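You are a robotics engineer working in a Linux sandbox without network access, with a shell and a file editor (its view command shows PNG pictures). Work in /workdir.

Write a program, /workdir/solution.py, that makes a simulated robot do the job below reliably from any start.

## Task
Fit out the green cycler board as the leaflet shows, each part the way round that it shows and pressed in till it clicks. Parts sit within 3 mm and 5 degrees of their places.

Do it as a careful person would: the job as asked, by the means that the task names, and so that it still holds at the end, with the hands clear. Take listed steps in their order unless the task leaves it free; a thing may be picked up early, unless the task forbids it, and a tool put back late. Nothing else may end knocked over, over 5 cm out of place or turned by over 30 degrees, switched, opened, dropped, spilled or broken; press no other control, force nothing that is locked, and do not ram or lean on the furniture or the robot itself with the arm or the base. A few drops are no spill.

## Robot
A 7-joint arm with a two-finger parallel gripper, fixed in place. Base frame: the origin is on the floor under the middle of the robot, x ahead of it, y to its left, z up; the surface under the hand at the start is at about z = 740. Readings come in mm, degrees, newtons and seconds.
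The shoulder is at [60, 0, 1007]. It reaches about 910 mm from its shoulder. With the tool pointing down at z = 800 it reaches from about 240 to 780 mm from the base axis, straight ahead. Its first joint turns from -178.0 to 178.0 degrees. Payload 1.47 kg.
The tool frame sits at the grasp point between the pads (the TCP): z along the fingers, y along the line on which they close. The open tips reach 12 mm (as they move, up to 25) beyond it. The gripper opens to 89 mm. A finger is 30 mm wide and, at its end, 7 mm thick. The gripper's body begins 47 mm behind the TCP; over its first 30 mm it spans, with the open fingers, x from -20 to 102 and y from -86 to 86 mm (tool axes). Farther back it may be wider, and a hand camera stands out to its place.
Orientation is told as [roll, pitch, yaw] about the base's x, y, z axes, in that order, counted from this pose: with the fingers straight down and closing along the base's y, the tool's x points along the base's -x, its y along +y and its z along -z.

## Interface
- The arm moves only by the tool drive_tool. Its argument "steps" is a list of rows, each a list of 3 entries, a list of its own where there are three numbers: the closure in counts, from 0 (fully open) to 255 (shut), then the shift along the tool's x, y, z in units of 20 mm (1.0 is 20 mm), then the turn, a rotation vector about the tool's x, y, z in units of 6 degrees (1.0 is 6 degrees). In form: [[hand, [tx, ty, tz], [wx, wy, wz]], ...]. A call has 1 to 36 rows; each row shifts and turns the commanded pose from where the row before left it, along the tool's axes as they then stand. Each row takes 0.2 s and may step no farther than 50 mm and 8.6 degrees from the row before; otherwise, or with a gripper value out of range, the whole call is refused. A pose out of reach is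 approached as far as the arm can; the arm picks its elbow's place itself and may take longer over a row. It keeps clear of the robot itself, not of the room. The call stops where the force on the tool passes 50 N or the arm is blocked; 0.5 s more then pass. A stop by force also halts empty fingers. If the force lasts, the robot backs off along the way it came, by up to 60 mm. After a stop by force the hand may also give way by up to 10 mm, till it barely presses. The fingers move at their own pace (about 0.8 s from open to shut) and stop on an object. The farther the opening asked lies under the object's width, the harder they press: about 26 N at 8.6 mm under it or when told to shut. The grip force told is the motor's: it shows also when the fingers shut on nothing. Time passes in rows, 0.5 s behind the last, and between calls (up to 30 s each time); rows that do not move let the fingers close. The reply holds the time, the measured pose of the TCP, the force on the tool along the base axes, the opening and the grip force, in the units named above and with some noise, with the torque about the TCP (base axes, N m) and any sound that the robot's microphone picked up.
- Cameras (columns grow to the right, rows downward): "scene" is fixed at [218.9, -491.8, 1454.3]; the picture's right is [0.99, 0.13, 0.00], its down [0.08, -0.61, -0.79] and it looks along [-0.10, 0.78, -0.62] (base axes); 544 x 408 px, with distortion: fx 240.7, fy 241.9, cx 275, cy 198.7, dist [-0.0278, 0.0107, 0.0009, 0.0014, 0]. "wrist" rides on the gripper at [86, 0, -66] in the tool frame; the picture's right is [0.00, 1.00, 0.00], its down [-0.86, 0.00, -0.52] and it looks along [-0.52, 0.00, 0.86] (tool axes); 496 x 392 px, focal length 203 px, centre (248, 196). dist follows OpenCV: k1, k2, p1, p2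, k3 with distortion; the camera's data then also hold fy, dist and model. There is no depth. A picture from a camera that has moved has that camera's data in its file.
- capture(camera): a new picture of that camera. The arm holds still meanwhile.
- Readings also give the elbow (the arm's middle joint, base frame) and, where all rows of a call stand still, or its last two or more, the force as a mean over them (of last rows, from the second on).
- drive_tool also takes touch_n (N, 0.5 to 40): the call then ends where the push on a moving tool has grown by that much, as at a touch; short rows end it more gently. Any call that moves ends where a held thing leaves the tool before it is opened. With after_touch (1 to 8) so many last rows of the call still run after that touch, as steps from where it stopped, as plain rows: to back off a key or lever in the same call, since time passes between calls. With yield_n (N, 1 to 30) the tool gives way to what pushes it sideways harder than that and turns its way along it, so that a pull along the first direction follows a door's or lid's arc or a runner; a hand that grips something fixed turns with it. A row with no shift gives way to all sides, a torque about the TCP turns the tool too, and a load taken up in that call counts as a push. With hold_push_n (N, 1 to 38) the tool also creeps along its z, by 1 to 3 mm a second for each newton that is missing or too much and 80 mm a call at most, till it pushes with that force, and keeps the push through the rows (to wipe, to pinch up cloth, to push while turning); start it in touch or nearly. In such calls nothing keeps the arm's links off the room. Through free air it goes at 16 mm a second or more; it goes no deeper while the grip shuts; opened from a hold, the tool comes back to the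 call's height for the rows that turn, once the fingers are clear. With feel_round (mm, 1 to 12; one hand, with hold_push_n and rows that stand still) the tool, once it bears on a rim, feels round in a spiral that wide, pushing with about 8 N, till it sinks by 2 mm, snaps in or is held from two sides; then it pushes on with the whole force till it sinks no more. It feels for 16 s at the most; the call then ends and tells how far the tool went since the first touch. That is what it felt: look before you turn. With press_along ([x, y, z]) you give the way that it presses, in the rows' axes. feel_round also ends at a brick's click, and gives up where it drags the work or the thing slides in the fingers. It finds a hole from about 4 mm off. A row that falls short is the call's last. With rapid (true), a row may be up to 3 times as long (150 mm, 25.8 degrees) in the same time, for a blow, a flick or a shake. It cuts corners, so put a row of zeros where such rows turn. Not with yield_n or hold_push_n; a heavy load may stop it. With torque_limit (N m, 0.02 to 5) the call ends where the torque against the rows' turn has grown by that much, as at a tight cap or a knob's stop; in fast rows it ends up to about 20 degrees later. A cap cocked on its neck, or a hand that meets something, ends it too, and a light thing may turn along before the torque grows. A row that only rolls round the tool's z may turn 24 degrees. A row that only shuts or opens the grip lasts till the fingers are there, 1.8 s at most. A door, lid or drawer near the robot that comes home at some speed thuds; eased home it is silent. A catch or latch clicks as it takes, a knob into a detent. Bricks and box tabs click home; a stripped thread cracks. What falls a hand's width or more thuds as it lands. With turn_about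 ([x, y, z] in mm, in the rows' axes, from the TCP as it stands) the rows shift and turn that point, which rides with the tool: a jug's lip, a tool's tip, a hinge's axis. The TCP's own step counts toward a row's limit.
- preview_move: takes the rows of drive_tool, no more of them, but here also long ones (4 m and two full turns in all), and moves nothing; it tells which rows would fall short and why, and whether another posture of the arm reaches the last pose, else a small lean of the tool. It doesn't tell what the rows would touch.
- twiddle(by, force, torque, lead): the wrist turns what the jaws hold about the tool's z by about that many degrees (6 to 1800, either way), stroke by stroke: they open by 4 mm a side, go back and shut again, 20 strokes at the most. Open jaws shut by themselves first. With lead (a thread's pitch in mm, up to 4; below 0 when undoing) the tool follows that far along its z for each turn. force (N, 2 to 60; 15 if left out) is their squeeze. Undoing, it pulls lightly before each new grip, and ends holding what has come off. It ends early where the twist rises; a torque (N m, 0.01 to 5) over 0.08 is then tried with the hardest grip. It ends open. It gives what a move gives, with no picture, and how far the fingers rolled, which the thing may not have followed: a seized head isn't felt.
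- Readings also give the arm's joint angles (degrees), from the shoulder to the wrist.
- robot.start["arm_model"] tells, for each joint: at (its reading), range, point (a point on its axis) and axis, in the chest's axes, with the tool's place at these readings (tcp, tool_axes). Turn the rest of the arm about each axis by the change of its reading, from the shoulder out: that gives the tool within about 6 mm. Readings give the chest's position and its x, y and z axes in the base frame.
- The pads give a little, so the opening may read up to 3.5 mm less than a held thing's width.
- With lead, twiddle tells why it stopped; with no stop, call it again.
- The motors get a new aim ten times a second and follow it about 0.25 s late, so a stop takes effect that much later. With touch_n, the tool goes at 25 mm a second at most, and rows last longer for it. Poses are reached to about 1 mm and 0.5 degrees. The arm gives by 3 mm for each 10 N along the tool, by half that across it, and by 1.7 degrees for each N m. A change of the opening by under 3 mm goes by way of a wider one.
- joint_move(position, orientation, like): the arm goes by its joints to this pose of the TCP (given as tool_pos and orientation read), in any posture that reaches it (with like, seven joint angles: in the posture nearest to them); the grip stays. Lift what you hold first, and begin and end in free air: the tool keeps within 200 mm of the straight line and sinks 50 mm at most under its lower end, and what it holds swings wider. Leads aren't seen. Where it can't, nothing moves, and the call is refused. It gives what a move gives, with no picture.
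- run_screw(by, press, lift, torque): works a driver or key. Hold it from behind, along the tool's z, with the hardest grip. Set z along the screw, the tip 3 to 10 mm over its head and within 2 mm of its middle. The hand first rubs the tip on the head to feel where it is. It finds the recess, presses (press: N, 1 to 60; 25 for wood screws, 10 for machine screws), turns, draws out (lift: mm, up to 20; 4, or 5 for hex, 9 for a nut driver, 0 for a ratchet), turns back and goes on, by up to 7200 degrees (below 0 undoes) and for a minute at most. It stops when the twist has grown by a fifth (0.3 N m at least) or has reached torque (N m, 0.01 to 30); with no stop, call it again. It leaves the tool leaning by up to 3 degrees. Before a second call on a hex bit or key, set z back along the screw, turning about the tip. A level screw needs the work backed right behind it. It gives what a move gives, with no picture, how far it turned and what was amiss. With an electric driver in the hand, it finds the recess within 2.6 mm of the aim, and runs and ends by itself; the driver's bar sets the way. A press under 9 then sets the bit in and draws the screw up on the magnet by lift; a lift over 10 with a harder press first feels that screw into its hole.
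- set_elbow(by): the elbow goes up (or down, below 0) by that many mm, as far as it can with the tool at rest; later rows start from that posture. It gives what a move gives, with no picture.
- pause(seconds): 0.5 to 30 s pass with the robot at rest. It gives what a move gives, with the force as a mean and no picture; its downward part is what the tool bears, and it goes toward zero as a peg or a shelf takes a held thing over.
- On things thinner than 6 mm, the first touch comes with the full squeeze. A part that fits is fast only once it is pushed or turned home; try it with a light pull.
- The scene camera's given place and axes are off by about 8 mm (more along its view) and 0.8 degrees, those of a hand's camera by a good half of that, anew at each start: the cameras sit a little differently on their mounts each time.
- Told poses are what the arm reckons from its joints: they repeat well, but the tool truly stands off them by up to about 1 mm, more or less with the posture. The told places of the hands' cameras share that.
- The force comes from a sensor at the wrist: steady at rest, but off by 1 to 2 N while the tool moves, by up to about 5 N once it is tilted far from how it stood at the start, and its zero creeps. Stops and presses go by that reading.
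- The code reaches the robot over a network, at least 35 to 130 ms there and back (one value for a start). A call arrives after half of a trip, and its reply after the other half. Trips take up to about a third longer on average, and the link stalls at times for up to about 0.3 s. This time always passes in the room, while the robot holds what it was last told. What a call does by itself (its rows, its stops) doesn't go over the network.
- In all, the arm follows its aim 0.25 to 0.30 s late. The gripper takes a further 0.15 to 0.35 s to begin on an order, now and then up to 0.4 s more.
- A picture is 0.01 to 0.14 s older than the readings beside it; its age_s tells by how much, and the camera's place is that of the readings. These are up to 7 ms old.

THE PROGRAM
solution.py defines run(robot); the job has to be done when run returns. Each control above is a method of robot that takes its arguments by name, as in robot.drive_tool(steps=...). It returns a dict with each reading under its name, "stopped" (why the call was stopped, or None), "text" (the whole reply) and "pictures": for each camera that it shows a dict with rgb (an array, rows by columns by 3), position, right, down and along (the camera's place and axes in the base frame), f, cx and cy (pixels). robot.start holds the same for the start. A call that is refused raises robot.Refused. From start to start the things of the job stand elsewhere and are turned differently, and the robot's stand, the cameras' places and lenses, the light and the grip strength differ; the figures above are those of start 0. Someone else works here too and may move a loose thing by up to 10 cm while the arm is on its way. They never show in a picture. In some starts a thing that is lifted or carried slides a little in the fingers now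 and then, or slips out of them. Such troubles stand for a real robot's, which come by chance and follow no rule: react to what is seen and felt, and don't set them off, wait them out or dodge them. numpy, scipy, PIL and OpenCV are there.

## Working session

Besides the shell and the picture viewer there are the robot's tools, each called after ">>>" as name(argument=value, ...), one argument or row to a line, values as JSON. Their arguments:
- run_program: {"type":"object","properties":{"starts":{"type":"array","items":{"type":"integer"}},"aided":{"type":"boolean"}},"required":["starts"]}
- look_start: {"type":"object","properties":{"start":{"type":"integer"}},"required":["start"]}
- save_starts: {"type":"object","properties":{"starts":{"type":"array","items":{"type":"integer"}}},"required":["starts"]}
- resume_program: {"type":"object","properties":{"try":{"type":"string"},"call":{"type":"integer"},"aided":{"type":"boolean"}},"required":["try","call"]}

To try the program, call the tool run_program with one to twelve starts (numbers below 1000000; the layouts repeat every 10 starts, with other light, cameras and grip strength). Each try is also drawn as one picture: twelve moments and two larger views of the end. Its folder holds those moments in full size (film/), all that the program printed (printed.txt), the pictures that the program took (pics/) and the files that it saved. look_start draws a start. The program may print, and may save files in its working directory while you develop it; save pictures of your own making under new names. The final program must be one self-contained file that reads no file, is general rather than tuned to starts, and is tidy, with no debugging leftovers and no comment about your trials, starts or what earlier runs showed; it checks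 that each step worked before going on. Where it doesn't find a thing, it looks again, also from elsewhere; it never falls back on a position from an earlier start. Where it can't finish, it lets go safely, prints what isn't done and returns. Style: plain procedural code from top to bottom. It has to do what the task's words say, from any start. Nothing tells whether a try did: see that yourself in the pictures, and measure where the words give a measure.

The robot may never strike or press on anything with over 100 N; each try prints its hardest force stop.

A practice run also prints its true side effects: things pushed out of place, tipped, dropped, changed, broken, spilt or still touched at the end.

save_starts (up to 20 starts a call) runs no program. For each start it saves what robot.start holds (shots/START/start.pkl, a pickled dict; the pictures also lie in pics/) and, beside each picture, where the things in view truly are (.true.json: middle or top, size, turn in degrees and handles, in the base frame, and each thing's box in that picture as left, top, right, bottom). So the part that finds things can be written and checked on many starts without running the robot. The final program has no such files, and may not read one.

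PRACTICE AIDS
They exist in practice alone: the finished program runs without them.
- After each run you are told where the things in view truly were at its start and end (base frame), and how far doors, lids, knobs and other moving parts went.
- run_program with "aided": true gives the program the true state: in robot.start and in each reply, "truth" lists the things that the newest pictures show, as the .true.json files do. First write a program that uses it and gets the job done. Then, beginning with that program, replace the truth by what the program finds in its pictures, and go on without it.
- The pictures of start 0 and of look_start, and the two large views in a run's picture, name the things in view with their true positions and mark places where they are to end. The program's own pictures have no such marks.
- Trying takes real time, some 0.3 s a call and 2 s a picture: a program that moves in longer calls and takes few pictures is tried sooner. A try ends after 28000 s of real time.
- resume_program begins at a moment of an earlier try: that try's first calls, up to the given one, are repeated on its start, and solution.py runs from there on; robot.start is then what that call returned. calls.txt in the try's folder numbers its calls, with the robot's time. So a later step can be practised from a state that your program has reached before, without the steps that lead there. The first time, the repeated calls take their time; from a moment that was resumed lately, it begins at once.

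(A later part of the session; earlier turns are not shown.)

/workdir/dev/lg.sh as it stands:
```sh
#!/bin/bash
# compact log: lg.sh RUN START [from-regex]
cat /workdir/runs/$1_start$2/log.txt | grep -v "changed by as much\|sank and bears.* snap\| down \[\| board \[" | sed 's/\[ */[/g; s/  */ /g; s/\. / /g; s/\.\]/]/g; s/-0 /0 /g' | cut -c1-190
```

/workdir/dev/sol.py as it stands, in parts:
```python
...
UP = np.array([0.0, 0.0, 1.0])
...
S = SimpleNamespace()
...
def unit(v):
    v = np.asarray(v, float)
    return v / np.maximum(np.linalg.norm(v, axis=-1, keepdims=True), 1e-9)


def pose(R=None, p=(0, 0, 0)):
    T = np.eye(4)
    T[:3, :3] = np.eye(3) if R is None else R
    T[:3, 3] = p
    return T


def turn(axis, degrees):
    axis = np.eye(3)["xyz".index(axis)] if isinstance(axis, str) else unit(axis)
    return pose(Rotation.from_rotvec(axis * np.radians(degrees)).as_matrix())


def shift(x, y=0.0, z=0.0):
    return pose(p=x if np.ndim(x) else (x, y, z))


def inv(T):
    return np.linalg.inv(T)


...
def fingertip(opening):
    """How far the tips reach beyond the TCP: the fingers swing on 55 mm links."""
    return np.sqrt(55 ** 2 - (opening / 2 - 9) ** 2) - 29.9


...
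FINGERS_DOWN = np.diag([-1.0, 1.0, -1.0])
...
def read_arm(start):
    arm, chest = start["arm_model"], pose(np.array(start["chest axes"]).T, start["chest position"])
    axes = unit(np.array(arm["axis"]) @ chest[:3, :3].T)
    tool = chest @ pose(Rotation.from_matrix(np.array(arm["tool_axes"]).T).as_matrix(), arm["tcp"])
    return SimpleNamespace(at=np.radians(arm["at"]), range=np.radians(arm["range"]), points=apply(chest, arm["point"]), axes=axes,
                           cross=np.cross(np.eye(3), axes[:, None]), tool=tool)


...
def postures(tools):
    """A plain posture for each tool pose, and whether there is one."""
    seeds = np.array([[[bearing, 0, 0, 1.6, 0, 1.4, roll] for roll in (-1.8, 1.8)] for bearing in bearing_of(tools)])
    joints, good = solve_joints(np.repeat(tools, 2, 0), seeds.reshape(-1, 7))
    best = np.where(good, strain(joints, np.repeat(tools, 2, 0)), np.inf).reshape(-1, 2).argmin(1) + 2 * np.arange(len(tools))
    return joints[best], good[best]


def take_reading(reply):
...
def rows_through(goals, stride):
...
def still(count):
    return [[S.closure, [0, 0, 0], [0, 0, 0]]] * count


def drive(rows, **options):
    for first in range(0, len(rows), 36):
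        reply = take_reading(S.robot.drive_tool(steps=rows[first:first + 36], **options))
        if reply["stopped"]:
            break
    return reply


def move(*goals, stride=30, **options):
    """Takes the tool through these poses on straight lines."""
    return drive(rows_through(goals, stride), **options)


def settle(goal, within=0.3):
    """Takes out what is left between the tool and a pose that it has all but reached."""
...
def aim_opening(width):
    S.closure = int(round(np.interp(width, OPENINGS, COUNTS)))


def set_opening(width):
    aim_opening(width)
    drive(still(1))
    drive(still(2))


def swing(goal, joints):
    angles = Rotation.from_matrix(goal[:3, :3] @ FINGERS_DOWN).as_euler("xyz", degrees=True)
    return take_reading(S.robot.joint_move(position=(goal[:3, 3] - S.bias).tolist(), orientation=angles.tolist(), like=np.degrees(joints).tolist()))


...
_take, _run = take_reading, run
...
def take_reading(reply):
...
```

```bash
cd /workdir; dev/lg.sh 026 21 | cut -c1-170 | sed -n '/step 5/,/step 7/p'; grep -c "" runs/022_start41/log.txt; sed -n '/step 12/,$p' runs/022_start41/log.txt | cut -c1-200 | head -16; ls runs/027_start21 runs/027_start21/film; cat src/c_hand.py
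```

```text
 381 #35 ==== step 5 yellow fuse
 381 #35 plan yellow fuse 12.4 seat [-72 -89 8] t99 y19 tilt 60.0 40.0 [39 39] carry 2.2 press 5.8
 392 #36 track [-0.7 -0.3 -0.1 0.8] c0.86 e0.77
 392 #36 refit yellow fuse 5 [-72 -90 8] t99 y19 c0.86 e0.68 lead 0.39
 402 #36 lifted [-3 -2.9 0 ] 29.2 [-0.4 -1.2 -0.2]
 406 #36 refused 45 0 [31 10 -13 163 -40 -44 -86] [38 4 -6 157 -23 -22 -168]
 407 #36 refused 0 19 [31 9 -13 163 -40 -43 -85] [47 2 -16 161 -24 -23 -168]
 407 #36 refused 0 100 [31 9 -13 163 -40 -43 -85] [133 -12 -97 144 -30 17 -164]
 407 #36 refused 0 119 [31 9 -13 163 -40 -43 -85] [116 -10 -80 148 -24 15 -168]
 411 #36 refused 200 200 high [57 30 -27 99 -164 -55 57] [-21 19 63 126 -23 48 -168]
 412 #36 refused 0 219 [58 30 -29 98 -164 -56 57] [141 -42 -94 127 -50 61 -149]
 412 #36 no way [-56 -70 120] t180 y-168 [-75 -31 80] t140 y-90
 412 #36 refused 0 0 [58 30 -29 98 -164 -56 57] [18 1 0 135 0 44 -129]
 412 #36 refused 0 4 [58 30 -29 98 -164 -56 57] [17 1 0 136 0 44 -129]
 412 #36 unfold [58 30 -29 98 -164 -56 57]
 415 #36 no way [-56 -39 240] t180 y-168 [84 -116 120] t180 y-168
 427 #36 lost yellow fuse [-56 -40 46] t40 y102
 446 #39 plan yellow fuse 18.3 rest [-56 -37 25] t91 y-68 tilt 18.0 0.0 [48 42] carry 2.9 press inf
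 452 #40 track [0 0 0.3 0.9] c0.81 e0.64
 452 #40 refit yellow fuse 4 [-56 -37 25] t91 y-68 c0.94 e0.68 lead 0.45
 464 #40 shut 21.2 31.9 [-0.2 -0.5 2.6]
 474 #41 refit yellow fuse 1 [-60 -36 27] t106 y-82 c0.96 e0.66 lead 0.13
 483 #42 refit yellow fuse 2 [-61 -36 26] t107 y97 c0.92 e0.60 lead 0.42
 483 #42 plan yellow fuse 19.9 rest [-61 -36 26] t107 y97 tilt 47.0 30.0 [43 39] carry 3.5 press 11.6
 491 #43 track [-0.1 -0.4 0.2 0.5] c1.01 e0.70
 497 #43 shut 30.4 28.8 [-0.2 -0.9 1.4]
 512 #44 in hand [0 -0.7 0 ] c0.80 e0.42 [-4 -0.1 3.9] c0.83 e0.34 [-6.2 0.3 4.5] c0.90 e0.51 0.5 0 
 520 #45 track [-0.5 0.1 0 0.6] c1.06 e0.72
 520 #45 plan yellow fuse 10.2 seat [-266 -8 21] t90 y-89 tilt 60.0 30.0 [39 39] carry 2.0 press 5.4
 526 #46 track [-0.8 0.4 -0.2 0.8] c0.94 e0.74
 550 #47 in hand [0 0 0] c1.46 e0.56 [-3.8 0.2 4 ] c1.49 e0.72 [-1 0.1 1.2] c1.46 e0.80 0.5 0 
 554 #47 touch [0.1 -0.5 7.7 0.2 0 0 ] [0 -0.6 -1.7] 0
 559 #47 felt [0.4 -0.8 0.3 1.6 0.2 0.1] [-0.3 -1.3 1 ] 1
 564 #48 standing [0 0 0.2 -180 ] c0.89 e0.84
 564 #48 ==== step 6 blue fuse
 564 #48 plan blue fuse 16.2 rest [-166 4 8] t97 y-123 tilt 37.0 30.0 [43 39] carry 2.4 press 7.6
 578 #49 track [-0.2 -0.1 0 0.3] c0.88 e0.72
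 578 #49 refit blue fuse 5 [-166 3 9] t96 y-123 c0.80 e0.67 lead 0.44
 585 #49 shut 30.0 28.8 [0.4 -1.1 0.5]
 588 #49 lifted [-3.1 3.2 0 ] 29.2 [0 -1 -0.5]
 592 #50 in hand [0 0.2 0 ] c0.58 e0.27 [-2.8 0.3 3.9] c0.66 e0.56 [-3.4 0.2 4.1] c0.78 e0.65 1.1 0 
 600 #51 track [0.9 1 0 1.1] c0.93 e0.73
 600 #51 plan blue fuse 7.8 seat [-266 -7 21] t90 y-91 tilt 60.0 30.0 [39 39] carry 2.0 press 5.4
 605 #52 track [-0.2 0.5 -0.2 0.7] c0.85 e0.78
 621 #53 in hand [0 -0.2 0 ] c1.46 e0.51 [-4.2 -0.1 4 ] c1.48 e0.70 [-1.2 -0.1 0.9] c1.46 e0.70 0.3 0 
 628 #53 touch [0.5 0 7.5 -0.1 0.1 0.1] [0.9 -0.3 -2.5] 0
 632 #53 felt [0.4 -1.3 0.1 2.1 -0.1 0.5] [0.8 -0.4 -0.6] 1
 637 #54 standing [0.1 0 0 -180 ] c0.78 e0.89
 637 #54 ==== step 7 green fuse
249
1012 #102 ==== step 12 converter
1012 #102 plan converter 1.9 seat [328.  79.  17.] t1 y-85 tilt 11.0 10.0 [46. 46.] carry 0.7 press 1.7
1019 #103 lost white knob [332. -88.  17.] t1 y-50
1037 #106 plan converter 1.9 seat [328.  79.  17.] t1 y-85 tilt 11.0 10.0 [46. 46.] carry 0.7 press 1.7
1045 #107 lost white knob [332. -88.  17.] t0 y140
1062 #110 plan converter 1.9 seat [328.  79.  17.] t1 y-85 tilt 11.0 10.0 [46. 46.] carry 0.7 press 1.7
1069 #111 lost white knob [332. -88.  17.] t1 y116
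1086 #114 plan converter 1.9 seat [328.  79.  17.] t1 y-85 tilt 11.0 10.0 [46. 46.] carry 0.7 press 1.7
1092 #115 lost white knob [332. -88.  17.] t1 y10
1110 #118 plan converter 1.9 seat [328.  79.  17.] t1 y-85 tilt 11.0 10.0 [46. 46.] carry 0.7 press 1.7
1118 #119 lost white knob [332. -88.  17.] t1 y139
1136 #122 plan converter 1.9 seat [328.  79.  17.] t1 y-85 tilt 11.0 10.0 [46. 46.] carry 0.7 press 1.7
1142 #123 lost white knob [332. -88.  17.] t1 y13
1160 #126 plan converter 1.9 seat [328.  79.  17.] t1 y-85 tilt 11.0 10.0 [46. 46.] carry 0.7 press 1.7
1166 #127 lost white knob [332. -88.  17.] t1 y-143
1184 #130 plan converter 1.9 seat [328.  79.  17.] t1 y-85 tilt 11.0 10.0 [46. 46.] carry 0.7 press 1.7
runs/027_start21:
calls.txt
film
film.png
log.txt
pics
printed.txt
solution.py

runs/027_start21/film:
00_0s.png
01_42s.png
02_67s.png
03_105s.png
04_178s.png
05_247s.png
06_305s.png
07_421s.png
08_578s.png
09_754s.png
10_836s.png
11_941s.png


# ---------------------------------------------------------------- the hand

def fingertip(opening):
    """How far the tips reach beyond the TCP: the fingers swing on 55 mm links."""
    return np.sqrt(55 ** 2 - (opening / 2 - 9) ** 2) - 29.9


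def finger_outlines(opening):
    """Half width and outline (y and z in the tool's frame) of a finger's plate, its rib, and its two links."""
    y, z = opening / 2, fingertip(opening)
    return [(15, [(y, z), (y + 6.3, z), (y + 6.3, z - 40), (y, z - 40)]),
            (8.5, [(y + 6, z - 11.5), (y + 14, z - 11.5), (y + 14, z - 42), (y + 6, z - 42)]),
            (18, [(y + 3, z - 44), (y + 14, z - 38), (y + 34, z - 60), (42, -95), (12, -76)]),
            (9, [(y + 14, z - 40), (y + 33, z - 56), (y + 47, z - 75), (45, -95), (35, -70)])]


def hand_depths(view):
    """A depth picture of the hand, to tell what it hides."""
    depths = np.full(view.rgb.shape[:2], 1e6, np.float32)
    to_camera = inv(view.cam) @ view.tool
    for wide, outline in finger_outlines(view.opening)[::-1]:
        for side in (1, -1):
            pixel, _ = project(view, apply(to_camera, [(x, side * y, z) for x in (-wide, wide) for y, z in outline]))
            cv2.fillConvexPoly(depths, cv2.convexHull(np.int32(pixel.round())), 1.0)
    pixel, _ = project(view, apply(to_camera, (22, 0, -47)))
    depths[int(pixel[1]):] = 1
    return cv2.erode(depths, np.ones((5, 5), np.uint8))
```

View /workdir/runs/027_start21/film.png

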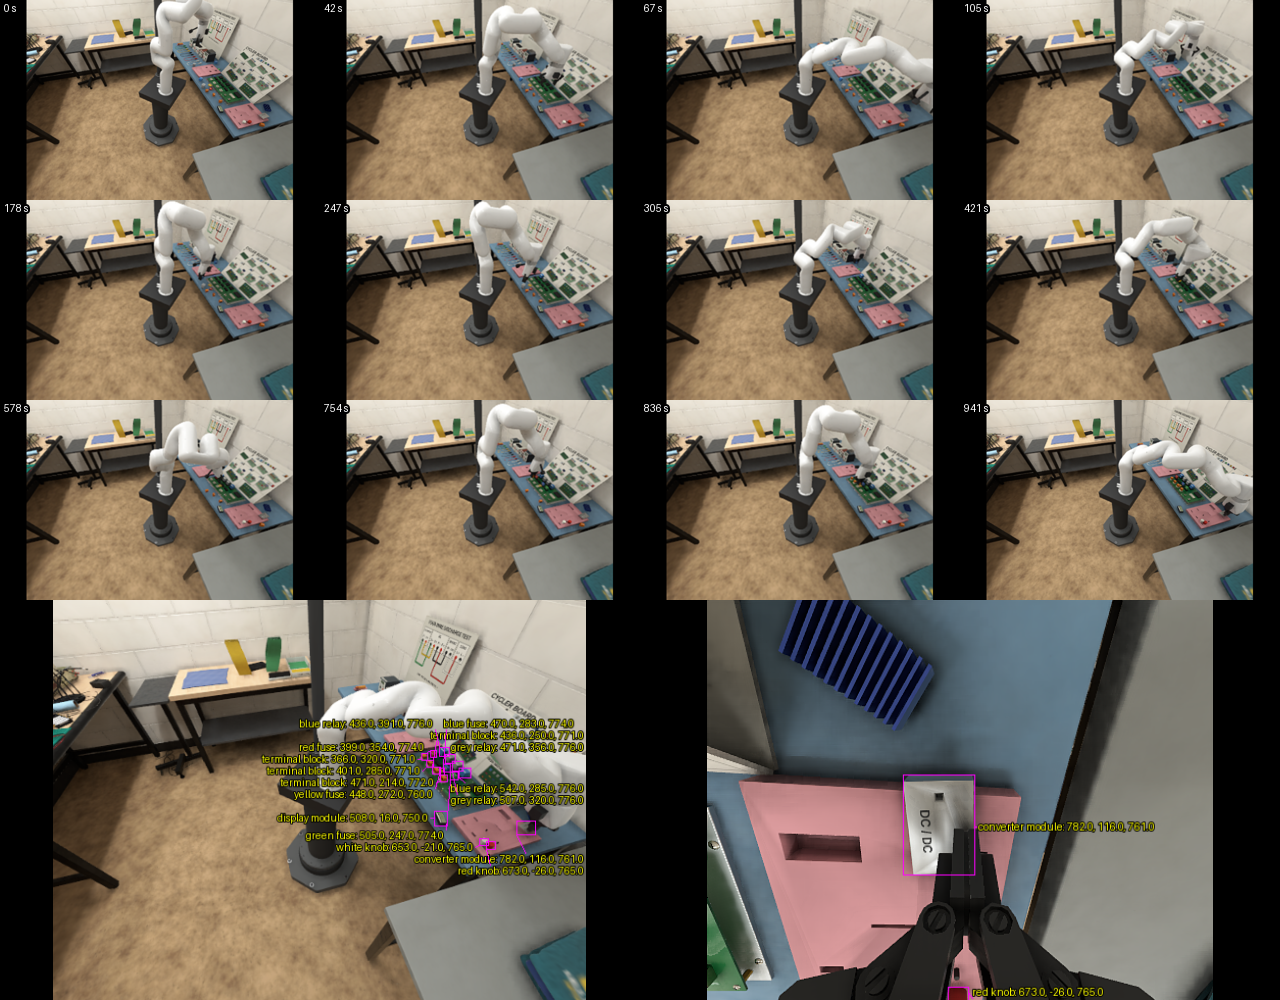

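```bash
cd /workdir; cat > dev/exp_stuck.py <<'E'
def setup_exp(robot):
    global B, C, T0, rest, pic, go, truth
    vars(S).update(robot=robot, arm=read_arm(robot.start), bias=np.zeros(3), pictures=0, closure=0, latched=0, jolts=0, mount=np.eye(4), loose=[], fitted=[], held=None)
    _take(robot.start)
    B=turn("z",-45)[:3,:3]; C=[None]; T0=np.eye(4)
    def rest(tag,t=0.6):
        r = take_reading(robot.pause(seconds=t)); print(tag, ((S.tool[:3,3]-T0[:3,3])@B).round(1), "F",(S.force@B).round(1), "M",np.array2string(np.array(r["ft_torque"])@B,precision=2), S.opening, r.get("heard") or "")
    def pic(n,names=("conv","knob")):
        r=robot.capture(camera="wrist"); cv2.imwrite(f"p{n}.png", r["pictures"]["wrist"]["rgb"][:,:,::-1])
        print("   truth",[(e["name"][:5],e["centre"],e.get("yaw"),e.get("tilt")) for e in r.get("truth") or [] if any(k in e["name"] for k in names)])
    def go(T,st=4,**o):
        k=S.tool; S.tool=C[0] if C[0] is not None else k; rows=rows_through([T],st); S.tool=k; r=drive(rows+still(1),**o); C[0]=T
        if r["stopped"]: print(r["stopped"]); C[0]=S.tool
        if "left the tool" in str(r["stopped"]): pic(99); raise SystemExit
def approach(T,opening):
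    aim_opening(opening); H=shift(0,0,70)@T
    hi=shift(0,0,230)@T; hi[:2,3]*=0.8
    for G in (hi,H):
        q,ok=postures(G[None]); swing(G,q[0])
    move(shift(0,0,25)@T); settle(shift(0,0,25)@T); C[0]=shift(0,0,25)@T
E
cat > /tmp/exp.py <<'E'
def run(robot):
    global T0
    setup_exp(robot)
    P=shift(781,95,757)@turn("z",-131)
    T0=P@shift(0,0,3.5)@pose(FINGERS_DOWN)@turn("y",10)@shift(0,0,-fingertip(36))
    if T0[:2,2]@T0[:2,3]<0: T0=P@shift(0,0,3.5)@pose(FINGERS_DOWN)@turn("y",-10)@shift(0,0,-fingertip(36))
    print(T0[:3,3], T0[:3,:3].T@B)
    approach(T0,46); pic(0); go(T0); rest("open"); set_opening(0); rest("shut"); pic(1)
    for h in (2,4,7,11): go(shift(0,0,h)@T0); rest(("lift",h))
    pic(2)
    go(T0); rest("back")
    c=P[:3,3]
    for d in (P[:3,:3]@(0,-17.9,0), P[:3,:3]@(0,17.9,0)):
        if (d@B)[0]>0: continue
        ax=np.cross(UP,unit(d)); piv=shift(c+d)
        go(shift(0,0,-4)@T0); rest("down")
        for a in (4,8,12,16,20):
            T=shift(0,0,-4)@piv@turn(ax,a)@inv(piv)@T0; go(T); rest(("lever",a))
        pic(3)
        for h in (4,10,20): go(shift(0,0,h)@T); rest(("lift",h))
        pic(4)
E
cat dev/sol.py dev/exp_stuck.py /tmp/exp.py > solution.py
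```

```text
(no output)
```

>>> run_program(
  starts=[1],
  aided=true,
)

```text
start 1: the program ran to its end; ended at 31 s after 25 calls; force stops 0; side effects: cycler brick does not stay where it was left; picture: runs/028_start1/film.png
truly, at the start (base frame, mm): blue relay middle [334.0, 633.0, 758.0], turned 33.0 degrees; red fuse middle [397.0, 209.0, 744.0], turned -90.0 degrees; terminal block middle [775.0, 19.0, 753.0], turned -172.0 degrees; grey relay middle [145.0, 472.0, 758.0], turned -175.0 degrees; yellow fuse middle [377.0, 254.0, 748.0], turned -26.0 degrees; terminal block middle [369.0, 157.0, 753.0], turned -145.0 degrees; grey relay middle [325.0, 197.0, 758.0], turned 172.0 degrees; blue fuse middle [377.0, 395.0, 748.0], turned -168.0 degrees; terminal block middle [431.0, 139.0, 753.0], turned -72.0 degrees; blue relay middle [279.0, 271.0, 758.0], turned 164.0 degrees; green fuse middle [384.0, 544.0, 744.0], turned -112.0 degrees; terminal block middle [493.0, 94.0, 753.0], turned -147.0 degrees; converter module middle [781.0, 95.0, 760.0], turned -131.0 degrees; display module middle [508.0, 16.0, 750.0], turned -59.0 degrees; red knob middle [698.0, -6.0, 765.0], turned -10.0 degrees; white knob middle [665.0, -25.0, 765.0], turned -27.0 degrees
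truly, at the end (base frame, mm): blue relay middle [334.0, 633.0, 758.0], turned 33.0 degrees; red fuse middle [397.0, 209.0, 744.0], turned -90.0 degrees; terminal block middle [775.0, 19.0, 753.0], turned -172.0 degrees; grey relay middle [145.0, 472.0, 758.0], turned -175.0 degrees; yellow fuse middle [377.0, 254.0, 748.0], turned -26.0 degrees; terminal block middle [369.0, 157.0, 753.0], turned -145.0 degrees; grey relay middle [325.0, 197.0, 758.0], turned 172.0 degrees; blue fuse middle [377.0, 395.0, 748.0], turned -168.0 degrees; terminal block middle [431.0, 139.0, 753.0], turned -72.0 degrees; blue relay middle [279.0, 271.0, 758.0], turned 164.0 degrees; green fuse middle [384.0, 544.0, 744.0], turned -112.0 degrees; terminal block middle [493.0, 94.0, 753.0], turned -147.0 degrees; converter module middle [784.0, 94.0, 760.0], turned -133.0 degrees; display module middle [508.0, 16.0, 750.0], turned -59.0 degrees; red knob middle [683.0, 6.0, 765.0], turned 58.0 degrees; white knob middle [638.0, -16.0, 765.0], turned -37.0 degrees
[778.2  91.8 784.5] [[-0.1  1.   0.2]
 [ 1.   0.1  0. ]
 [-0.   0.2 -1. ]]
   truth [('conve', [781.0, 95.0, 760.0], -131.0, 0), ('red k', [698.0, -6.0, 765.0], -10.0, 0), ('white', [665.0, -25.0, 765.0], -27.0, 0)]
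open [0.9 0.8 0.3] F [ 0.1 -0.2 -0.4] M [0.03 0.01 0.  ] 46.0 
shut [0.1 0.5 1.4] F [ 0.2 -2.2 -0.4] M [0.6  0.02 0.01] 35.5 
   truth [('conve', [781.0, 94.0, 760.0], -131.0, 0), ('red k', [693.0, -3.0, 766.0], -8.0, 0), ('white', [661.0, -20.0, 766.0], -29.0, 0)]
('lift', 2) [0.3 0.1 2.8] F [ 0.2  2.1 -1.6] M [-0.41  0.75 -0.38] 36.0 
('lift', 4) [0.2 0.3 4.1] F [ 0.8  0.1 -2.3] M [0.18 0.33 0.37] 36.0 
('lift', 7) [0.5 0.9 7.5] F [ 0.8 -0.8 -1.4] M [0.05 0.08 0.36] 36.0 
('lift', 11) [ 1.1  0.1 11. ] F [ 0.8  0.9 -3.6] M [ 0.15 -0.18  0.29] 34.8 
   truth [('conve', [783.0, 95.0, 760.0], -133.0, 0), ('red k', [683.0, 7.0, 766.0], 58.0, 0), ('white', [637.0, -16.0, 765.0], -37.0, 0)]
stopped in row 5: the held thing left the tool; the commanded pose is now the measured one
   truth [('conve', [784.0, 94.0, 760.0], -133.0, 0), ('red k', [683.0, 6.0, 765.0], 58.0, 0), ('white', [638.0, -16.0, 765.0], -37.0, 0)]
```

```bash
cd /workdir/runs/028_start1; python - <<'E'
import cv2,numpy as np
ims=[cv2.resize(cv2.imread(f'p{n}.png'),None,fx=1.3,fy=1.3) for n in (0,1,2,99)]
cv2.imwrite('/tmp/a.png',np.vstack([np.hstack(ims[:2]),np.hstack(ims[2:])]))
E
```

```text
(no output)
```

View /tmp/a.png

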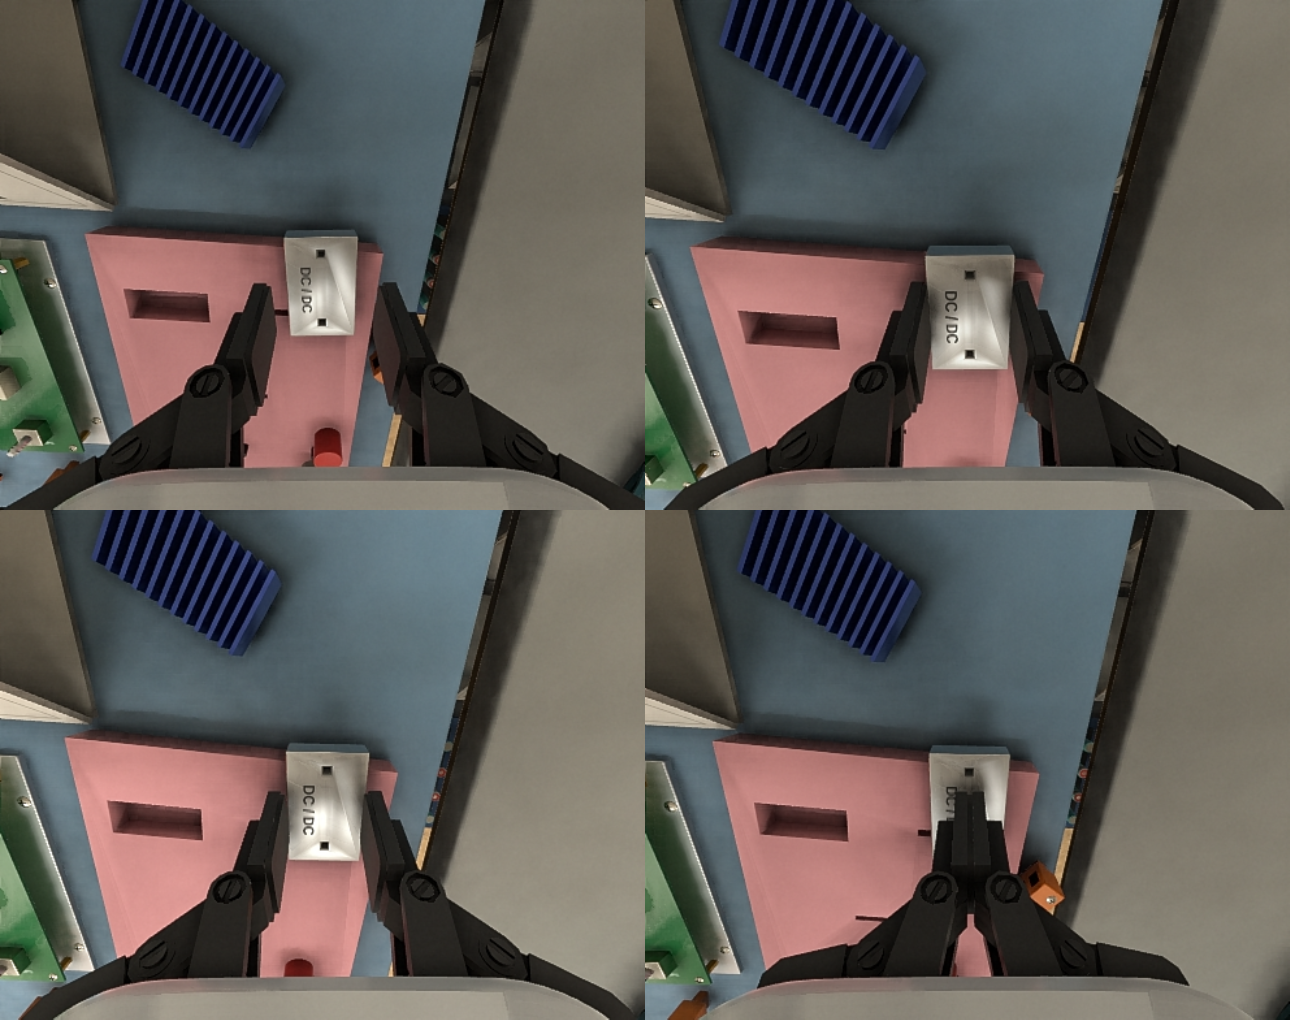

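```bash
cd /workdir; cat >> dev/exp_stuck.py <<'E'
def which():
    import os
    for n in range(99):
        try: os.mkdir(f"/tmp/explock/{n}"); return n
        except FileExistsError: pass
_print=print
def print(*a):
    with open("exp.txt","a") as f: _print(*a,file=f)
E
cat > /tmp/exp.py <<'E'
def run(robot):
    try: run2(robot)
    except SystemExit: pass
def run2(robot):
    global T0
    setup_exp(robot); n=which(); print("EXP",n)
    P=shift(781,95,757)@turn("z",-131); c=P[:3,3]
    if n in (3,4):
        cand=[P@shift(0,0,2.5)@turn("z",s)@pose(FINGERS_DOWN)@turn("y",a)@shift(0,0,-fingertip(58)) for a in (6,-6) for s in (90,-90)]; w=58
    else:
        cand=[P@shift(0,0,4)@turn("z",s)@pose(FINGERS_DOWN)@turn("y",a)@shift(0,0,-fingertip(36)) for a in (10,-10) for s in (0,)]; w=36
    T0=max(cand,key=lambda T:T[:2,2]@T[:2,3]+0.1*T[:2,0]@T[:2,3]*-1)
    approach(T0,w+10); go(T0); rest("open"); set_opening(0); rest("shut"); pic(1)
    if n==0:
        for k in range(5): rest("wait",3); pic(2+k)
        set_opening(46)
        for k in range(3): rest("open",3); pic(7+k)
        return
    if n==5:
        for a in (8,16,-8,-16,0): go(shift(0,0,-3)@shift(c)@turn("z",a)@shift(-c)@T0); rest(("twist",a)); pic(2)
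        T=T0
    else:
        d=P[:3,:3]@{1:(0,-17.9,0),2:(0,17.9,0),3:(28.9,0,0),4:(-18,0,0)}[n]
        print("pivot",d@B); ax=np.cross(UP,unit(d)); piv=shift(c+d)
        for a in (5,10,15,20,25):
            T=shift(0,0,-2)@piv@turn(ax,a)@inv(piv)@T0; go(T); rest(("lever",a)); pic(a)
    for h in (4,10,20): go(shift(0,0,h)@T); rest(("lift",h)); pic(30+h)
E
rm -rf /tmp/explock; mkdir /tmp/explock; cat dev/sol.py dev/exp_stuck.py /tmp/exp.py > solution.py
```

```text
(no output)
```

>>> run_program(
  starts=[1,11,21,31,41,1],
  aided=true,
)

```text
start 1: the program ran to its end; ended at 37 s after 33 calls; force stops 0; side effects: cycler brick is still touched; picture: runs/029_start1/film.png
truly, at the start (base frame, mm): blue relay middle [334.0, 633.0, 758.0], turned 33.0 degrees; red fuse middle [397.0, 209.0, 744.0], turned -90.0 degrees; terminal block middle [775.0, 19.0, 753.0], turned -172.0 degrees; grey relay middle [145.0, 472.0, 758.0], turned -175.0 degrees; yellow fuse middle [377.0, 254.0, 748.0], turned -26.0 degrees; terminal block middle [369.0, 157.0, 753.0], turned -145.0 degrees; grey relay middle [325.0, 197.0, 758.0], turned 172.0 degrees; blue fuse middle [377.0, 395.0, 748.0], turned -168.0 degrees; terminal block middle [431.0, 139.0, 753.0], turned -72.0 degrees; blue relay middle [279.0, 271.0, 758.0], turned 164.0 degrees; green fuse middle [384.0, 544.0, 744.0], turned -112.0 degrees; terminal block middle [493.0, 94.0, 753.0], turned -147.0 degrees; converter module middle [781.0, 95.0, 760.0], turned -131.0 degrees; display module middle [508.0, 16.0, 750.0], turned -59.0 degrees; red knob middle [698.0, -6.0, 765.0], turned -10.0 degrees; white knob middle [665.0, -25.0, 765.0], turned -27.0 degrees
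truly, at the end (base frame, mm): blue relay middle [334.0, 633.0, 758.0], turned 33.0 degrees; red fuse middle [397.0, 209.0, 744.0], turned -90.0 degrees; grey relay middle [145.0, 472.0, 758.0], turned -175.0 degrees; yellow fuse middle [377.0, 254.0, 748.0], turned -26.0 degrees; terminal block middle [369.0, 157.0, 753.0], turned -145.0 degrees; grey relay middle [325.0, 197.0, 758.0], turned 172.0 degrees; blue fuse middle [377.0, 395.0, 748.0], turned -168.0 degrees; terminal block middle [431.0, 139.0, 753.0], turned -72.0 degrees; blue relay middle [279.0, 271.0, 758.0], turned 164.0 degrees; green fuse middle [384.0, 544.0, 744.0], turned -112.0 degrees; terminal block middle [493.0, 94.0, 753.0], turned -147.0 degrees; converter module middle [777.0, 88.0, 775.0], turned -131.0 degrees; display module middle [508.0, 16.0, 750.0], turned -59.0 degrees; red knob middle [674.0, 1.0, 777.0], turned -22.0 degrees; white knob middle [633.0, -16.0, 776.0], turned -38.0 degrees; heat sink middle [809.0, 202.0, 751.0], turned 104.0 degrees

start 11: the program crashed; ended at 27 s after 23 calls; force stops 1, the hardest at 50 N; side effects: cycler brick is still touched; picture: runs/029_start11/film.png
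truly, at the start (base frame, mm): blue relay middle [334.0, 633.0, 758.0], turned 33.0 degrees; red fuse middle [397.0, 209.0, 744.0], turned -90.0 degrees; terminal block middle [775.0, 19.0, 753.0], turned -172.0 degrees; grey relay middle [145.0, 472.0, 758.0], turned -175.0 degrees; yellow fuse middle [377.0, 254.0, 748.0], turned -26.0 degrees; terminal block middle [369.0, 157.0, 753.0], turned -145.0 degrees; grey relay middle [325.0, 197.0, 758.0], turned 172.0 degrees; blue fuse middle [377.0, 395.0, 748.0], turned -168.0 degrees; terminal block middle [431.0, 139.0, 753.0], turned -72.0 degrees; blue relay middle [279.0, 271.0, 758.0], turned 164.0 degrees; green fuse middle [384.0, 544.0, 744.0], turned -112.0 degrees; terminal block middle [493.0, 94.0, 753.0], turned -147.0 degrees; converter module middle [781.0, 95.0, 760.0], turned -131.0 degrees; display module middle [508.0, 16.0, 750.0], turned -59.0 degrees; red knob middle [698.0, -6.0, 765.0], turned -10.0 degrees; white knob middle [665.0, -25.0, 765.0], turned -27.0 degrees
truly, at the end (base frame, mm): blue relay middle [334.0, 633.0, 758.0], turned 33.0 degrees; red fuse middle [397.0, 209.0, 744.0], turned -90.0 degrees; terminal block middle [780.0, 17.0, 753.0], turned -177.0 degrees; grey relay middle [145.0, 472.0, 758.0], turned -175.0 degrees; yellow fuse middle [377.0, 254.0, 748.0], turned -26.0 degrees; terminal block middle [369.0, 157.0, 753.0], turned -145.0 degrees; grey relay middle [325.0, 197.0, 758.0], turned 172.0 degrees; blue fuse middle [377.0, 395.0, 748.0], turned -168.0 degrees; terminal block middle [431.0, 139.0, 753.0], turned -72.0 degrees; blue relay middle [279.0, 271.0, 758.0], turned 164.0 degrees; green fuse middle [384.0, 544.0, 744.0], turned -112.0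 degrees; terminal block middle [493.0, 94.0, 753.0], turned -147.0 degrees; converter module middle [801.0, 115.0, 761.0], turned -127.0 degrees; display module middle [508.0, 16.0, 750.0], turned -59.0 degrees; red knob middle [721.0, 21.0, 766.0], turned -15.0 degrees; white knob middle [692.0, -2.0, 766.0], turned -32.0 degrees
Traceback (most recent call last):
  File "solution.py", line 2101, in run
    try: run2(robot)
         ~~~~^^^^^^^
  File "solution.py", line 2125, in run2
    T=shift(0,0,-2)@piv@turn(ax,a)@inv(piv)@T0; go(T); rest(("lever",a)); pic(a)
                                                ~~^^^
  File "solution.py", line 2083, in go
    k=S.tool; S.tool=C[0] if C[0] is not None else k; rows=rows_through([T],st); S.tool=k; r=drive(rows+still(1),**o); C[0]=T
                                                                                             ~~~~~^^^^^^^^^^^^^^^^^^^
  File "solution.py", line 605, in drive
    reply = take_reading(S.robot.drive_tool(steps=rows[first:first + 36], **options))
  File "solution.py", line 2058, in take_reading
    _take(reply)
    ~~~~~^^^^^^^
  File "solution.py", line 584, in take_reading
    if reply["stopped"] or reply.get("heard"): note("   >", str(reply["stopped"]).split(";")[0].replace("the force on the tool", "F")[:70], reply.get("heard"), S.force.round(1), S.opening)  #DEV
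                                               ~~~~^^^^^^^^^^^^^^^^^^^^^^^^^^^^^^^^^^^^^^^^^^^^^^^^^^^^^^^^^^^^^^^^^^^^^^^^^^^^^^^^^^^^^^^^^^^^^^^^^^^^^^^^^^^^^^^^^^^^^^^^^^^^^^^^^^^^^^^^^
  File "solution.py", line 2034, in note
    with open("log.txt", "a") as f: print(line, file=f)
                                    ~~~~~^^^^^^^^^^^^^^
TypeError: print() got an unexpected keyword argument 'file'

start 21: the program ran to its end; ended at 51 s after 29 calls; force stops 0; side effects: none; picture: runs/029_start21/film.png
truly, at the start (base frame, mm): blue relay middle [334.0, 633.0, 758.0], turned 33.0 degrees; red fuse middle [397.0, 209.0, 744.0], turned -90.0 degrees; terminal block middle [775.0, 19.0, 753.0], turned -172.0 degrees; grey relay middle [145.0, 472.0, 758.0], turned -175.0 degrees; yellow fuse middle [377.0, 254.0, 748.0], turned -26.0 degrees; terminal block middle [369.0, 157.0, 753.0], turned -145.0 degrees; grey relay middle [325.0, 197.0, 758.0], turned 172.0 degrees; blue fuse middle [377.0, 395.0, 748.0], turned -168.0 degrees; terminal block middle [431.0, 139.0, 753.0], turned -72.0 degrees; blue relay middle [279.0, 271.0, 758.0], turned 164.0 degrees; green fuse middle [384.0, 544.0, 744.0], turned -112.0 degrees; terminal block middle [493.0, 94.0, 753.0], turned -147.0 degrees; converter module middle [781.0, 95.0, 760.0], turned -131.0 degrees; display module middle [508.0, 16.0, 750.0], turned -59.0 degrees; red knob middle [698.0, -6.0, 765.0], turned -10.0 degrees; white knob middle [665.0, -25.0, 765.0], turned -27.0 degrees
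truly, at the end (base frame, mm): red fuse middle [397.0, 209.0, 744.0], turned -90.0 degrees; terminal block middle [775.0, 19.0, 753.0], turned -172.0 degrees; grey relay middle [145.0, 472.0, 758.0], turned -175.0 degrees; yellow fuse middle [377.0, 254.0, 748.0], turned -26.0 degrees; terminal block middle [369.0, 157.0, 753.0], turned -145.0 degrees; grey relay middle [325.0, 197.0, 758.0], turned 172.0 degrees; blue fuse middle [377.0, 395.0, 748.0], turned -168.0 degrees; terminal block middle [431.0, 139.0, 753.0], turned -72.0 degrees; blue relay middle [279.0, 271.0, 758.0], turned 164.0 degrees; terminal block middle [493.0, 94.0, 753.0], turned -147.0 degrees; converter module middle [779.0, 95.0, 760.0], turned -131.0 degrees; display module middle [508.0, 16.0, 750.0], turned -59.0 degrees; red knob middle [692.0, -2.0, 765.0], turned 1.0 degrees; white knob middle [641.0, -5.0, 765.0], turned -40.0 degrees; heat sink middle [809.0, 202.0, 751.0], turned 104.0 degrees; module holder middle [675.0, 57.0, 752.0], turned -46.0 degrees

start 31: the program crashed; ended at 31 s after 29 calls; force stops 0; side effects: cycler brick is still touched; picture: runs/029_start31/film.png
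truly, at the start (base frame, mm): blue relay middle [334.0, 633.0, 758.0], turned 33.0 degrees; red fuse middle [397.0, 209.0, 744.0], turned -90.0 degrees; terminal block middle [775.0, 19.0, 753.0], turned -172.0 degrees; grey relay middle [145.0, 472.0, 758.0], turned -175.0 degrees; yellow fuse middle [377.0, 254.0, 748.0], turned -26.0 degrees; terminal block middle [369.0, 157.0, 753.0], turned -145.0 degrees; grey relay middle [325.0, 197.0, 758.0], turned 172.0 degrees; blue fuse middle [377.0, 395.0, 748.0], turned -168.0 degrees; terminal block middle [431.0, 139.0, 753.0], turned -72.0 degrees; blue relay middle [279.0, 271.0, 758.0], turned 164.0 degrees; green fuse middle [384.0, 544.0, 744.0], turned -112.0 degrees; terminal block middle [493.0, 94.0, 753.0], turned -147.0 degrees; converter module middle [781.0, 95.0, 760.0], turned -131.0 degrees; display module middle [508.0, 16.0, 750.0], turned -59.0 degrees; red knob middle [698.0, -6.0, 765.0], turned -10.0 degrees; white knob middle [665.0, -25.0, 765.0], turned -27.0 degrees
truly, at the end (base frame, mm): red fuse middle [397.0, 209.0, 744.0], turned -90.0 degrees; terminal block middle [775.0, 19.0, 753.0], turned -172.0 degrees; grey relay middle [145.0, 472.0, 758.0], turned -175.0 degrees; yellow fuse middle [377.0, 254.0, 748.0], turned -26.0 degrees; terminal block middle [369.0, 157.0, 753.0], turned -145.0 degrees; grey relay middle [325.0, 197.0, 758.0], turned 172.0 degrees; terminal block middle [431.0, 139.0, 753.0], turned -72.0 degrees; terminal block middle [493.0, 94.0, 753.0], turned -147.0 degrees; converter module middle [769.0, 115.0, 761.0], turned -127.0 degrees; display module middle [508.0, 16.0, 750.0], turned -59.0 degrees; red knob middle [668.0, -20.0, 765.0], turned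 -43.0 degrees; white knob middle [640.0, -24.0, 765.0], turned -30.0 degrees; heat sink middle [809.0, 202.0, 751.0], turned 104.0 degrees; module holder middle [666.0, 71.0, 752.0], turned -42.0 degrees; cycler board leaflet middle [638.0, 416.0, 873.0], turned -45.0 degrees; folded t-shirt middle [910.0, -314.0, 792.0], turned -45.0 degrees
Traceback (most recent call last):
  File "solution.py", line 2101, in run
    try: run2(robot)
         ~~~~^^^^^^^
  File "solution.py", line 2126, in run2
    for h in (4,10,20): go(shift(0,0,h)@T); rest(("lift",h)); pic(30+h)
                        ~~^^^^^^^^^^^^^^^^
  File "solution.py", line 2083, in go
    k=S.tool; S.tool=C[0] if C[0] is not None else k; rows=rows_through([T],st); S.tool=k; r=drive(rows+still(1),**o); C[0]=T
                                                                                             ~~~~~^^^^^^^^^^^^^^^^^^^
  File "solution.py", line 605, in drive
    reply = take_reading(S.robot.drive_tool(steps=rows[first:first + 36], **options))
  File "solution.py", line 2058, in take_reading
    _take(reply)
    ~~~~~^^^^^^^
  File "solution.py", line 584, in take_reading
    if reply["stopped"] or reply.get("heard"): note("   >", str(reply["stopped"]).split(";")[0].replace("the force on the tool", "F")[:70], reply.get("heard"), S.force.round(1), S.opening)  #DEV
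                                               ~~~~^^^^^^^^^^^^^^^^^^^^^^^^^^^^^^^^^^^^^^^^^^^^^^^^^^^^^^^^^^^^^^^^^^^^^^^^^^^^^^^^^^^^^^^^^^^^^^^^^^^^^^^^^^^^^^^^^^^^^^^^^^^^^^^^^^^^^^^^^
  File "solution.py", line 2034, in note
    with open("log.txt", "a") as f: print(line, file=f)
                                    ~~~~~^^^^^^^^^^^^^^
TypeError: print() got an unexpected keyword argument 'file'

start 41: the program crashed; ended at 21 s after 14 calls; force stops 1, the hardest at 50 N; side effects: cycler brick is still touched; picture: runs/029_start41/film.png
truly, at the start (base frame, mm): blue relay middle [334.0, 633.0, 758.0], turned 33.0 degrees; red fuse middle [397.0, 209.0, 744.0], turned -90.0 degrees; terminal block middle [775.0, 19.0, 753.0], turned -172.0 degrees; grey relay middle [145.0, 472.0, 758.0], turned -175.0 degrees; yellow fuse middle [377.0, 254.0, 748.0], turned -26.0 degrees; terminal block middle [369.0, 157.0, 753.0], turned -145.0 degrees; grey relay middle [325.0, 197.0, 758.0], turned 172.0 degrees; blue fuse middle [377.0, 395.0, 748.0], turned -168.0 degrees; terminal block middle [431.0, 139.0, 753.0], turned -72.0 degrees; blue relay middle [279.0, 271.0, 758.0], turned 164.0 degrees; green fuse middle [384.0, 544.0, 744.0], turned -112.0 degrees; terminal block middle [493.0, 94.0, 753.0], turned -147.0 degrees; converter module middle [781.0, 95.0, 760.0], turned -131.0 degrees; display module middle [508.0, 16.0, 750.0], turned -59.0 degrees; red knob middle [698.0, -6.0, 765.0], turned -10.0 degrees; white knob middle [665.0, -25.0, 765.0], turned -27.0 degrees
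truly, at the end (base frame, mm): blue relay middle [334.0, 633.0, 758.0], turned 33.0 degrees; red fuse middle [397.0, 209.0, 744.0], turned -90.0 degrees; terminal block middle [775.0, 19.0, 753.0], turned -172.0 degrees; grey relay middle [145.0, 472.0, 758.0], turned -175.0 degrees; yellow fuse middle [377.0, 254.0, 748.0], turned -26.0 degrees; terminal block middle [369.0, 157.0, 753.0], turned -145.0 degrees; grey relay middle [325.0, 197.0, 758.0], turned 172.0 degrees; blue fuse middle [377.0, 395.0, 748.0], turned -168.0 degrees; terminal block middle [431.0, 139.0, 753.0], turned -72.0 degrees; blue relay middle [279.0, 271.0, 758.0], turned 164.0 degrees; green fuse middle [384.0, 544.0, 744.0], turned -112.0 degrees; terminal block middle [493.0, 94.0, 753.0], turned -147.0 degrees; converter module middle [779.0, 96.0, 760.0], turned -130.0 degrees; display module middle [508.0, 16.0, 750.0], turned -59.0 degrees; red knob middle [693.0, -7.0, 766.0], turned -14.0 degrees; white knob middle [658.0, -22.0, 766.0], turned -28.0 degrees
Traceback (most recent call last):
  File "solution.py", line 2101, in run
    try: run2(robot)
         ~~~~^^^^^^^
  File "solution.py", line 2125, in run2
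    T=shift(0,0,-2)@piv@turn(ax,a)@inv(piv)@T0; go(T); rest(("lever",a)); pic(a)
                                                ~~^^^
  File "solution.py", line 2083, in go
    k=S.tool; S.tool=C[0] if C[0] is not None else k; rows=rows_through([T],st); S.tool=k; r=drive(rows+still(1),**o); C[0]=T
                                                                                             ~~~~~^^^^^^^^^^^^^^^^^^^
  File "solution.py", line 605, in drive
    reply = take_reading(S.robot.drive_tool(steps=rows[first:first + 36], **options))
  File "solution.py", line 2058, in take_reading
    _take(reply)
    ~~~~~^^^^^^^
  File "solution.py", line 584, in take_reading
    if reply["stopped"] or reply.get("heard"): note("   >", str(reply["stopped"]).split(";")[0].replace("the force on the tool", "F")[:70], reply.get("heard"), S.force.round(1), S.opening)  #DEV
                                               ~~~~^^^^^^^^^^^^^^^^^^^^^^^^^^^^^^^^^^^^^^^^^^^^^^^^^^^^^^^^^^^^^^^^^^^^^^^^^^^^^^^^^^^^^^^^^^^^^^^^^^^^^^^^^^^^^^^^^^^^^^^^^^^^^^^^^^^^^^^^^
  File "solution.py", line 2034, in note
    with open("log.txt", "a") as f: print(line, file=f)
                                    ~~~~~^^^^^^^^^^^^^^
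TypeError: print() got an unexpected keyword argument 'file'
```

```bash
cd /workdir; sed -i 's/^def print(\*a):/def print(*a,file=None):/; s/^    with open("exp.txt","a") as f: _print(\*a,file=f)/    with open("exp.txt","a") as f: _print(*a,file=f)/' dev/exp_stuck.py; for d in runs/029*; do echo "## $d"; sed "s/('red k'.*//; s/\.0\b//g" $d/exp.txt | paste -sd' ' | sed 's/ \((.lever\|(.lift\|(.twist\|wait\|open\|shut\)/\n\1/g; s/  */ /g'; done
```

```text
## runs/029_start1
EXP 4
open [-0.3 -0.1 -0.4] F [ 0.1 -0.2 -0.2] M [0.03 0.01 0. ] 68 
shut [ 0.2 -0.3 -0.3] F [ 0.3 -1.1 0.3] M [ 0.08 -0.05 0.33] 58 truth [('conve', [782, 93, 761], -131, 3), pivot [-1.3 18. 0. ]
('lever', 5) [-0.3 2.9 -0.2] F [-1.2 -3.7 4.2] M [ 0.4 -0.01 -0.19] 58.8 truth [('conve', [784, 95, 761], -132, 1), 
('lever', 10) [-0.6 2.7 -0.5] F [ 0.4 -1.6 2.6] M [ 0.67 0.04 -0.11] 58.8 truth [('conve', [783, 95, 761], -131, 1), 
('lever', 15) [-1.3 2.7 0.2] F [-0.2 -1.3 3.2] M [ 0.69 0.05 -0.13] 58.8 truth [('conve', [783, 95, 761], -131, 2), 
('lever', 20) [-1.5 1.5 0.4] F [-1.9 -2.3 3.4] M [ 0.62 0.15 -0.16] 58.8 truth [('conve', [782, 94, 761], -131, 2), 
('lever', 25) [-1.8 1.1 0.3] F [-2.1 -2.8 3.2] M [ 0.64 0. -0.09] 58.8 truth [('conve', [782, 94, 761], -131, 2), 
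('lift', 4) [-2. -0.8 2.3] F [-0.7 1.1 -1. ] M [-0.35 0.12 -0.49] 58.8 truth [('conve', [780, 92, 762], -131, 3), 
('lift', 10) [-2. -2.1 7.3] F [ 0.7 0.1 -4. ] M [ 0.59 0.11 -0.02] 58.8 truth [('conve', [779, 91, 766], -131, 4), 
('lift', 20) [-2.5 -6.8 16.9] F [ 2.7 1.1 -8.4] M [0.95 0.23 0.05] 58.5 truth [('conve', [776, 88, 775], -131, 6), 
## runs/029_start11
EXP 3
open [ 0.5 0.5 -0.9] F [ 0.1 0. -0.2] M [-0. 0.01 0. ] 68 
shut [-0.7 0.1 -0.8] F [-0.7 1. -0.3] M [-0.41 -0.1 0.07] 58 truth [('conve', [782, 94, 761], -131, 2), pivot [ 2. -28.8 0. ]
('lever', 5) [-0.9 -2.5 1.5] F [ 0.4 -2.5 3.7] M [0.19 0.25 0. ] 58.3 truth [('conve', [781, 94, 761], -131, 3), 
('lever', 10) [ 3.2 -6.5 7.8] F [-2.4 -6.6 10.2] M [-0.01 0.12 0.07] 50 truth [('conve', [786, 94, 760], -131, 1), 
('lever', 15) [ 4.8 -9. 13.7] F [-0.7 -5.1 11.5] M [-0.23 0.14 0.05] 0 truth [('conve', [801, 114, 760], -127, 0), 
## runs/029_start21
EXP 0
open [-0.2 0.1 0.3] F [ 0.4 -0.4 0.3] M [0.04 0.05 0. ] 46 
shut [-0.3 0.4 1. ] F [-2.1 -5.3 8.8] M [-0.06 0.06 0.17] 36 truth [('conve', [781, 95, 760], -131, 0), 
wait [-0.2 0. 1.2] F [2.5 1.3 0.8] M [0.19 0.26 0.29] 36 truth [('conve', [780, 95, 760], -131, 0), 
wait [-0. -0.3 1.5] F [0.4 1.3 2.2] M [-1.24 -0.08 -0.06] 36 truth [('conve', [779, 93, 760], -131, 0), 
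wait [0.2 0. 0.7] F [1.5 1.5 0.5] M [-0.29 0.53 -0.42] 35.6 truth [('conve', [780, 94, 760], -131, 0), 
wait [ 0.2 -0.4 1.1] F [2.7 1.3 0.1] M [ 0.05 -0.25 -0.14] 36 truth [('conve', [780, 94, 760], -131, 0), 
wait [-0.2 0.2 1.6] F [ 0.1 -4.3 6.2] M [ 0.16 -0.07 0.22] 36 truth [('conve', [781, 95, 760], -131, 0), 
open [-0. -0.2 1.4] F [ 0.1 -0.1 0.2] M [ 0.01 0.01 -0.01] 45.6 truth [('conve', [779, 95, 760], -131, 0), 
open [-0. -0.2 1.4] F [ 0.1 -0.1 0.5] M [0.01 0.01 0. ] 45.6 truth [('conve', [779, 95, 760], -131, 0), 
open [-0. -0.2 1.4] F [ 0.1 0. -0.4] M [-0. 0.01 -0.01] 45.6 truth [('conve', [779, 95, 760], -131, 0), 
## runs/029_start31
EXP 2
open [ 0.3 0.3 -0.3] F [0. 0. 0.1] M [-0.01 -0. 0. ] 46 
shut [-0. -0. -0.7] F [-1.1 0.3 3.2] M [-0.08 0.95 -0.33] 36 truth [('conve', [781, 96, 760], -131, 1), pivot [17.9 1.2 0. ]
('lever', 5) [3.5 0.5 1. ] F [-2.7 -3.5 4.4] M [ 0.21 0.47 -0.16] 36.5 truth [('conve', [785, 98, 760], -131, 0), 
('lever', 10) [5.4 0.3 3.2] F [-0.7 -0.4 5.3] M [ 0.1 -0.18 0.17] 36.8 truth [('conve', [785, 98, 760], -132, 0), 
('lever', 15) [ 5.4 -0.1 3.6] F [1. 1.4 4.6] M [-0.04 -0.06 0.26] 36.8 truth [('conve', [785, 98, 760], -131, 0), 
('lever', 20) [ 4.5 -1.3 3.9] F [0.5 0.4 5.9] M [ 0.04 -0.1 0.29] 36.8 truth [('conve', [783, 98, 760], -131, 0), 
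('lever', 25) [ 4.3 -1.9 4. ] F [-0.7 -1.1 7.1] M [-0.08 -0.11 0.32] 36.8 truth [('conve', [783, 98, 760], -131, 0), 
('lift', 4) [ 2.7 -1.6 5.7] F [-1.1 1.1 0.3] M [-1.09 -0.16 0.26] 36.8 truth [('conve', [782, 100, 760], -131, 0), 
## runs/029_start41
EXP 1
open [-0.2 -0.1 0.6] F [0.3 0. 0.2] M [0.01 0.04 0. ] 45.6 
shut [-0.5 -0.7 0.2] F [-5.6 -6.3 9.5] M [ 0.6 0.15 -0.2 ] 36 truth [('conve', [780, 94, 760], -131, 1), pivot [-17.9 -1.2 0. ]
```

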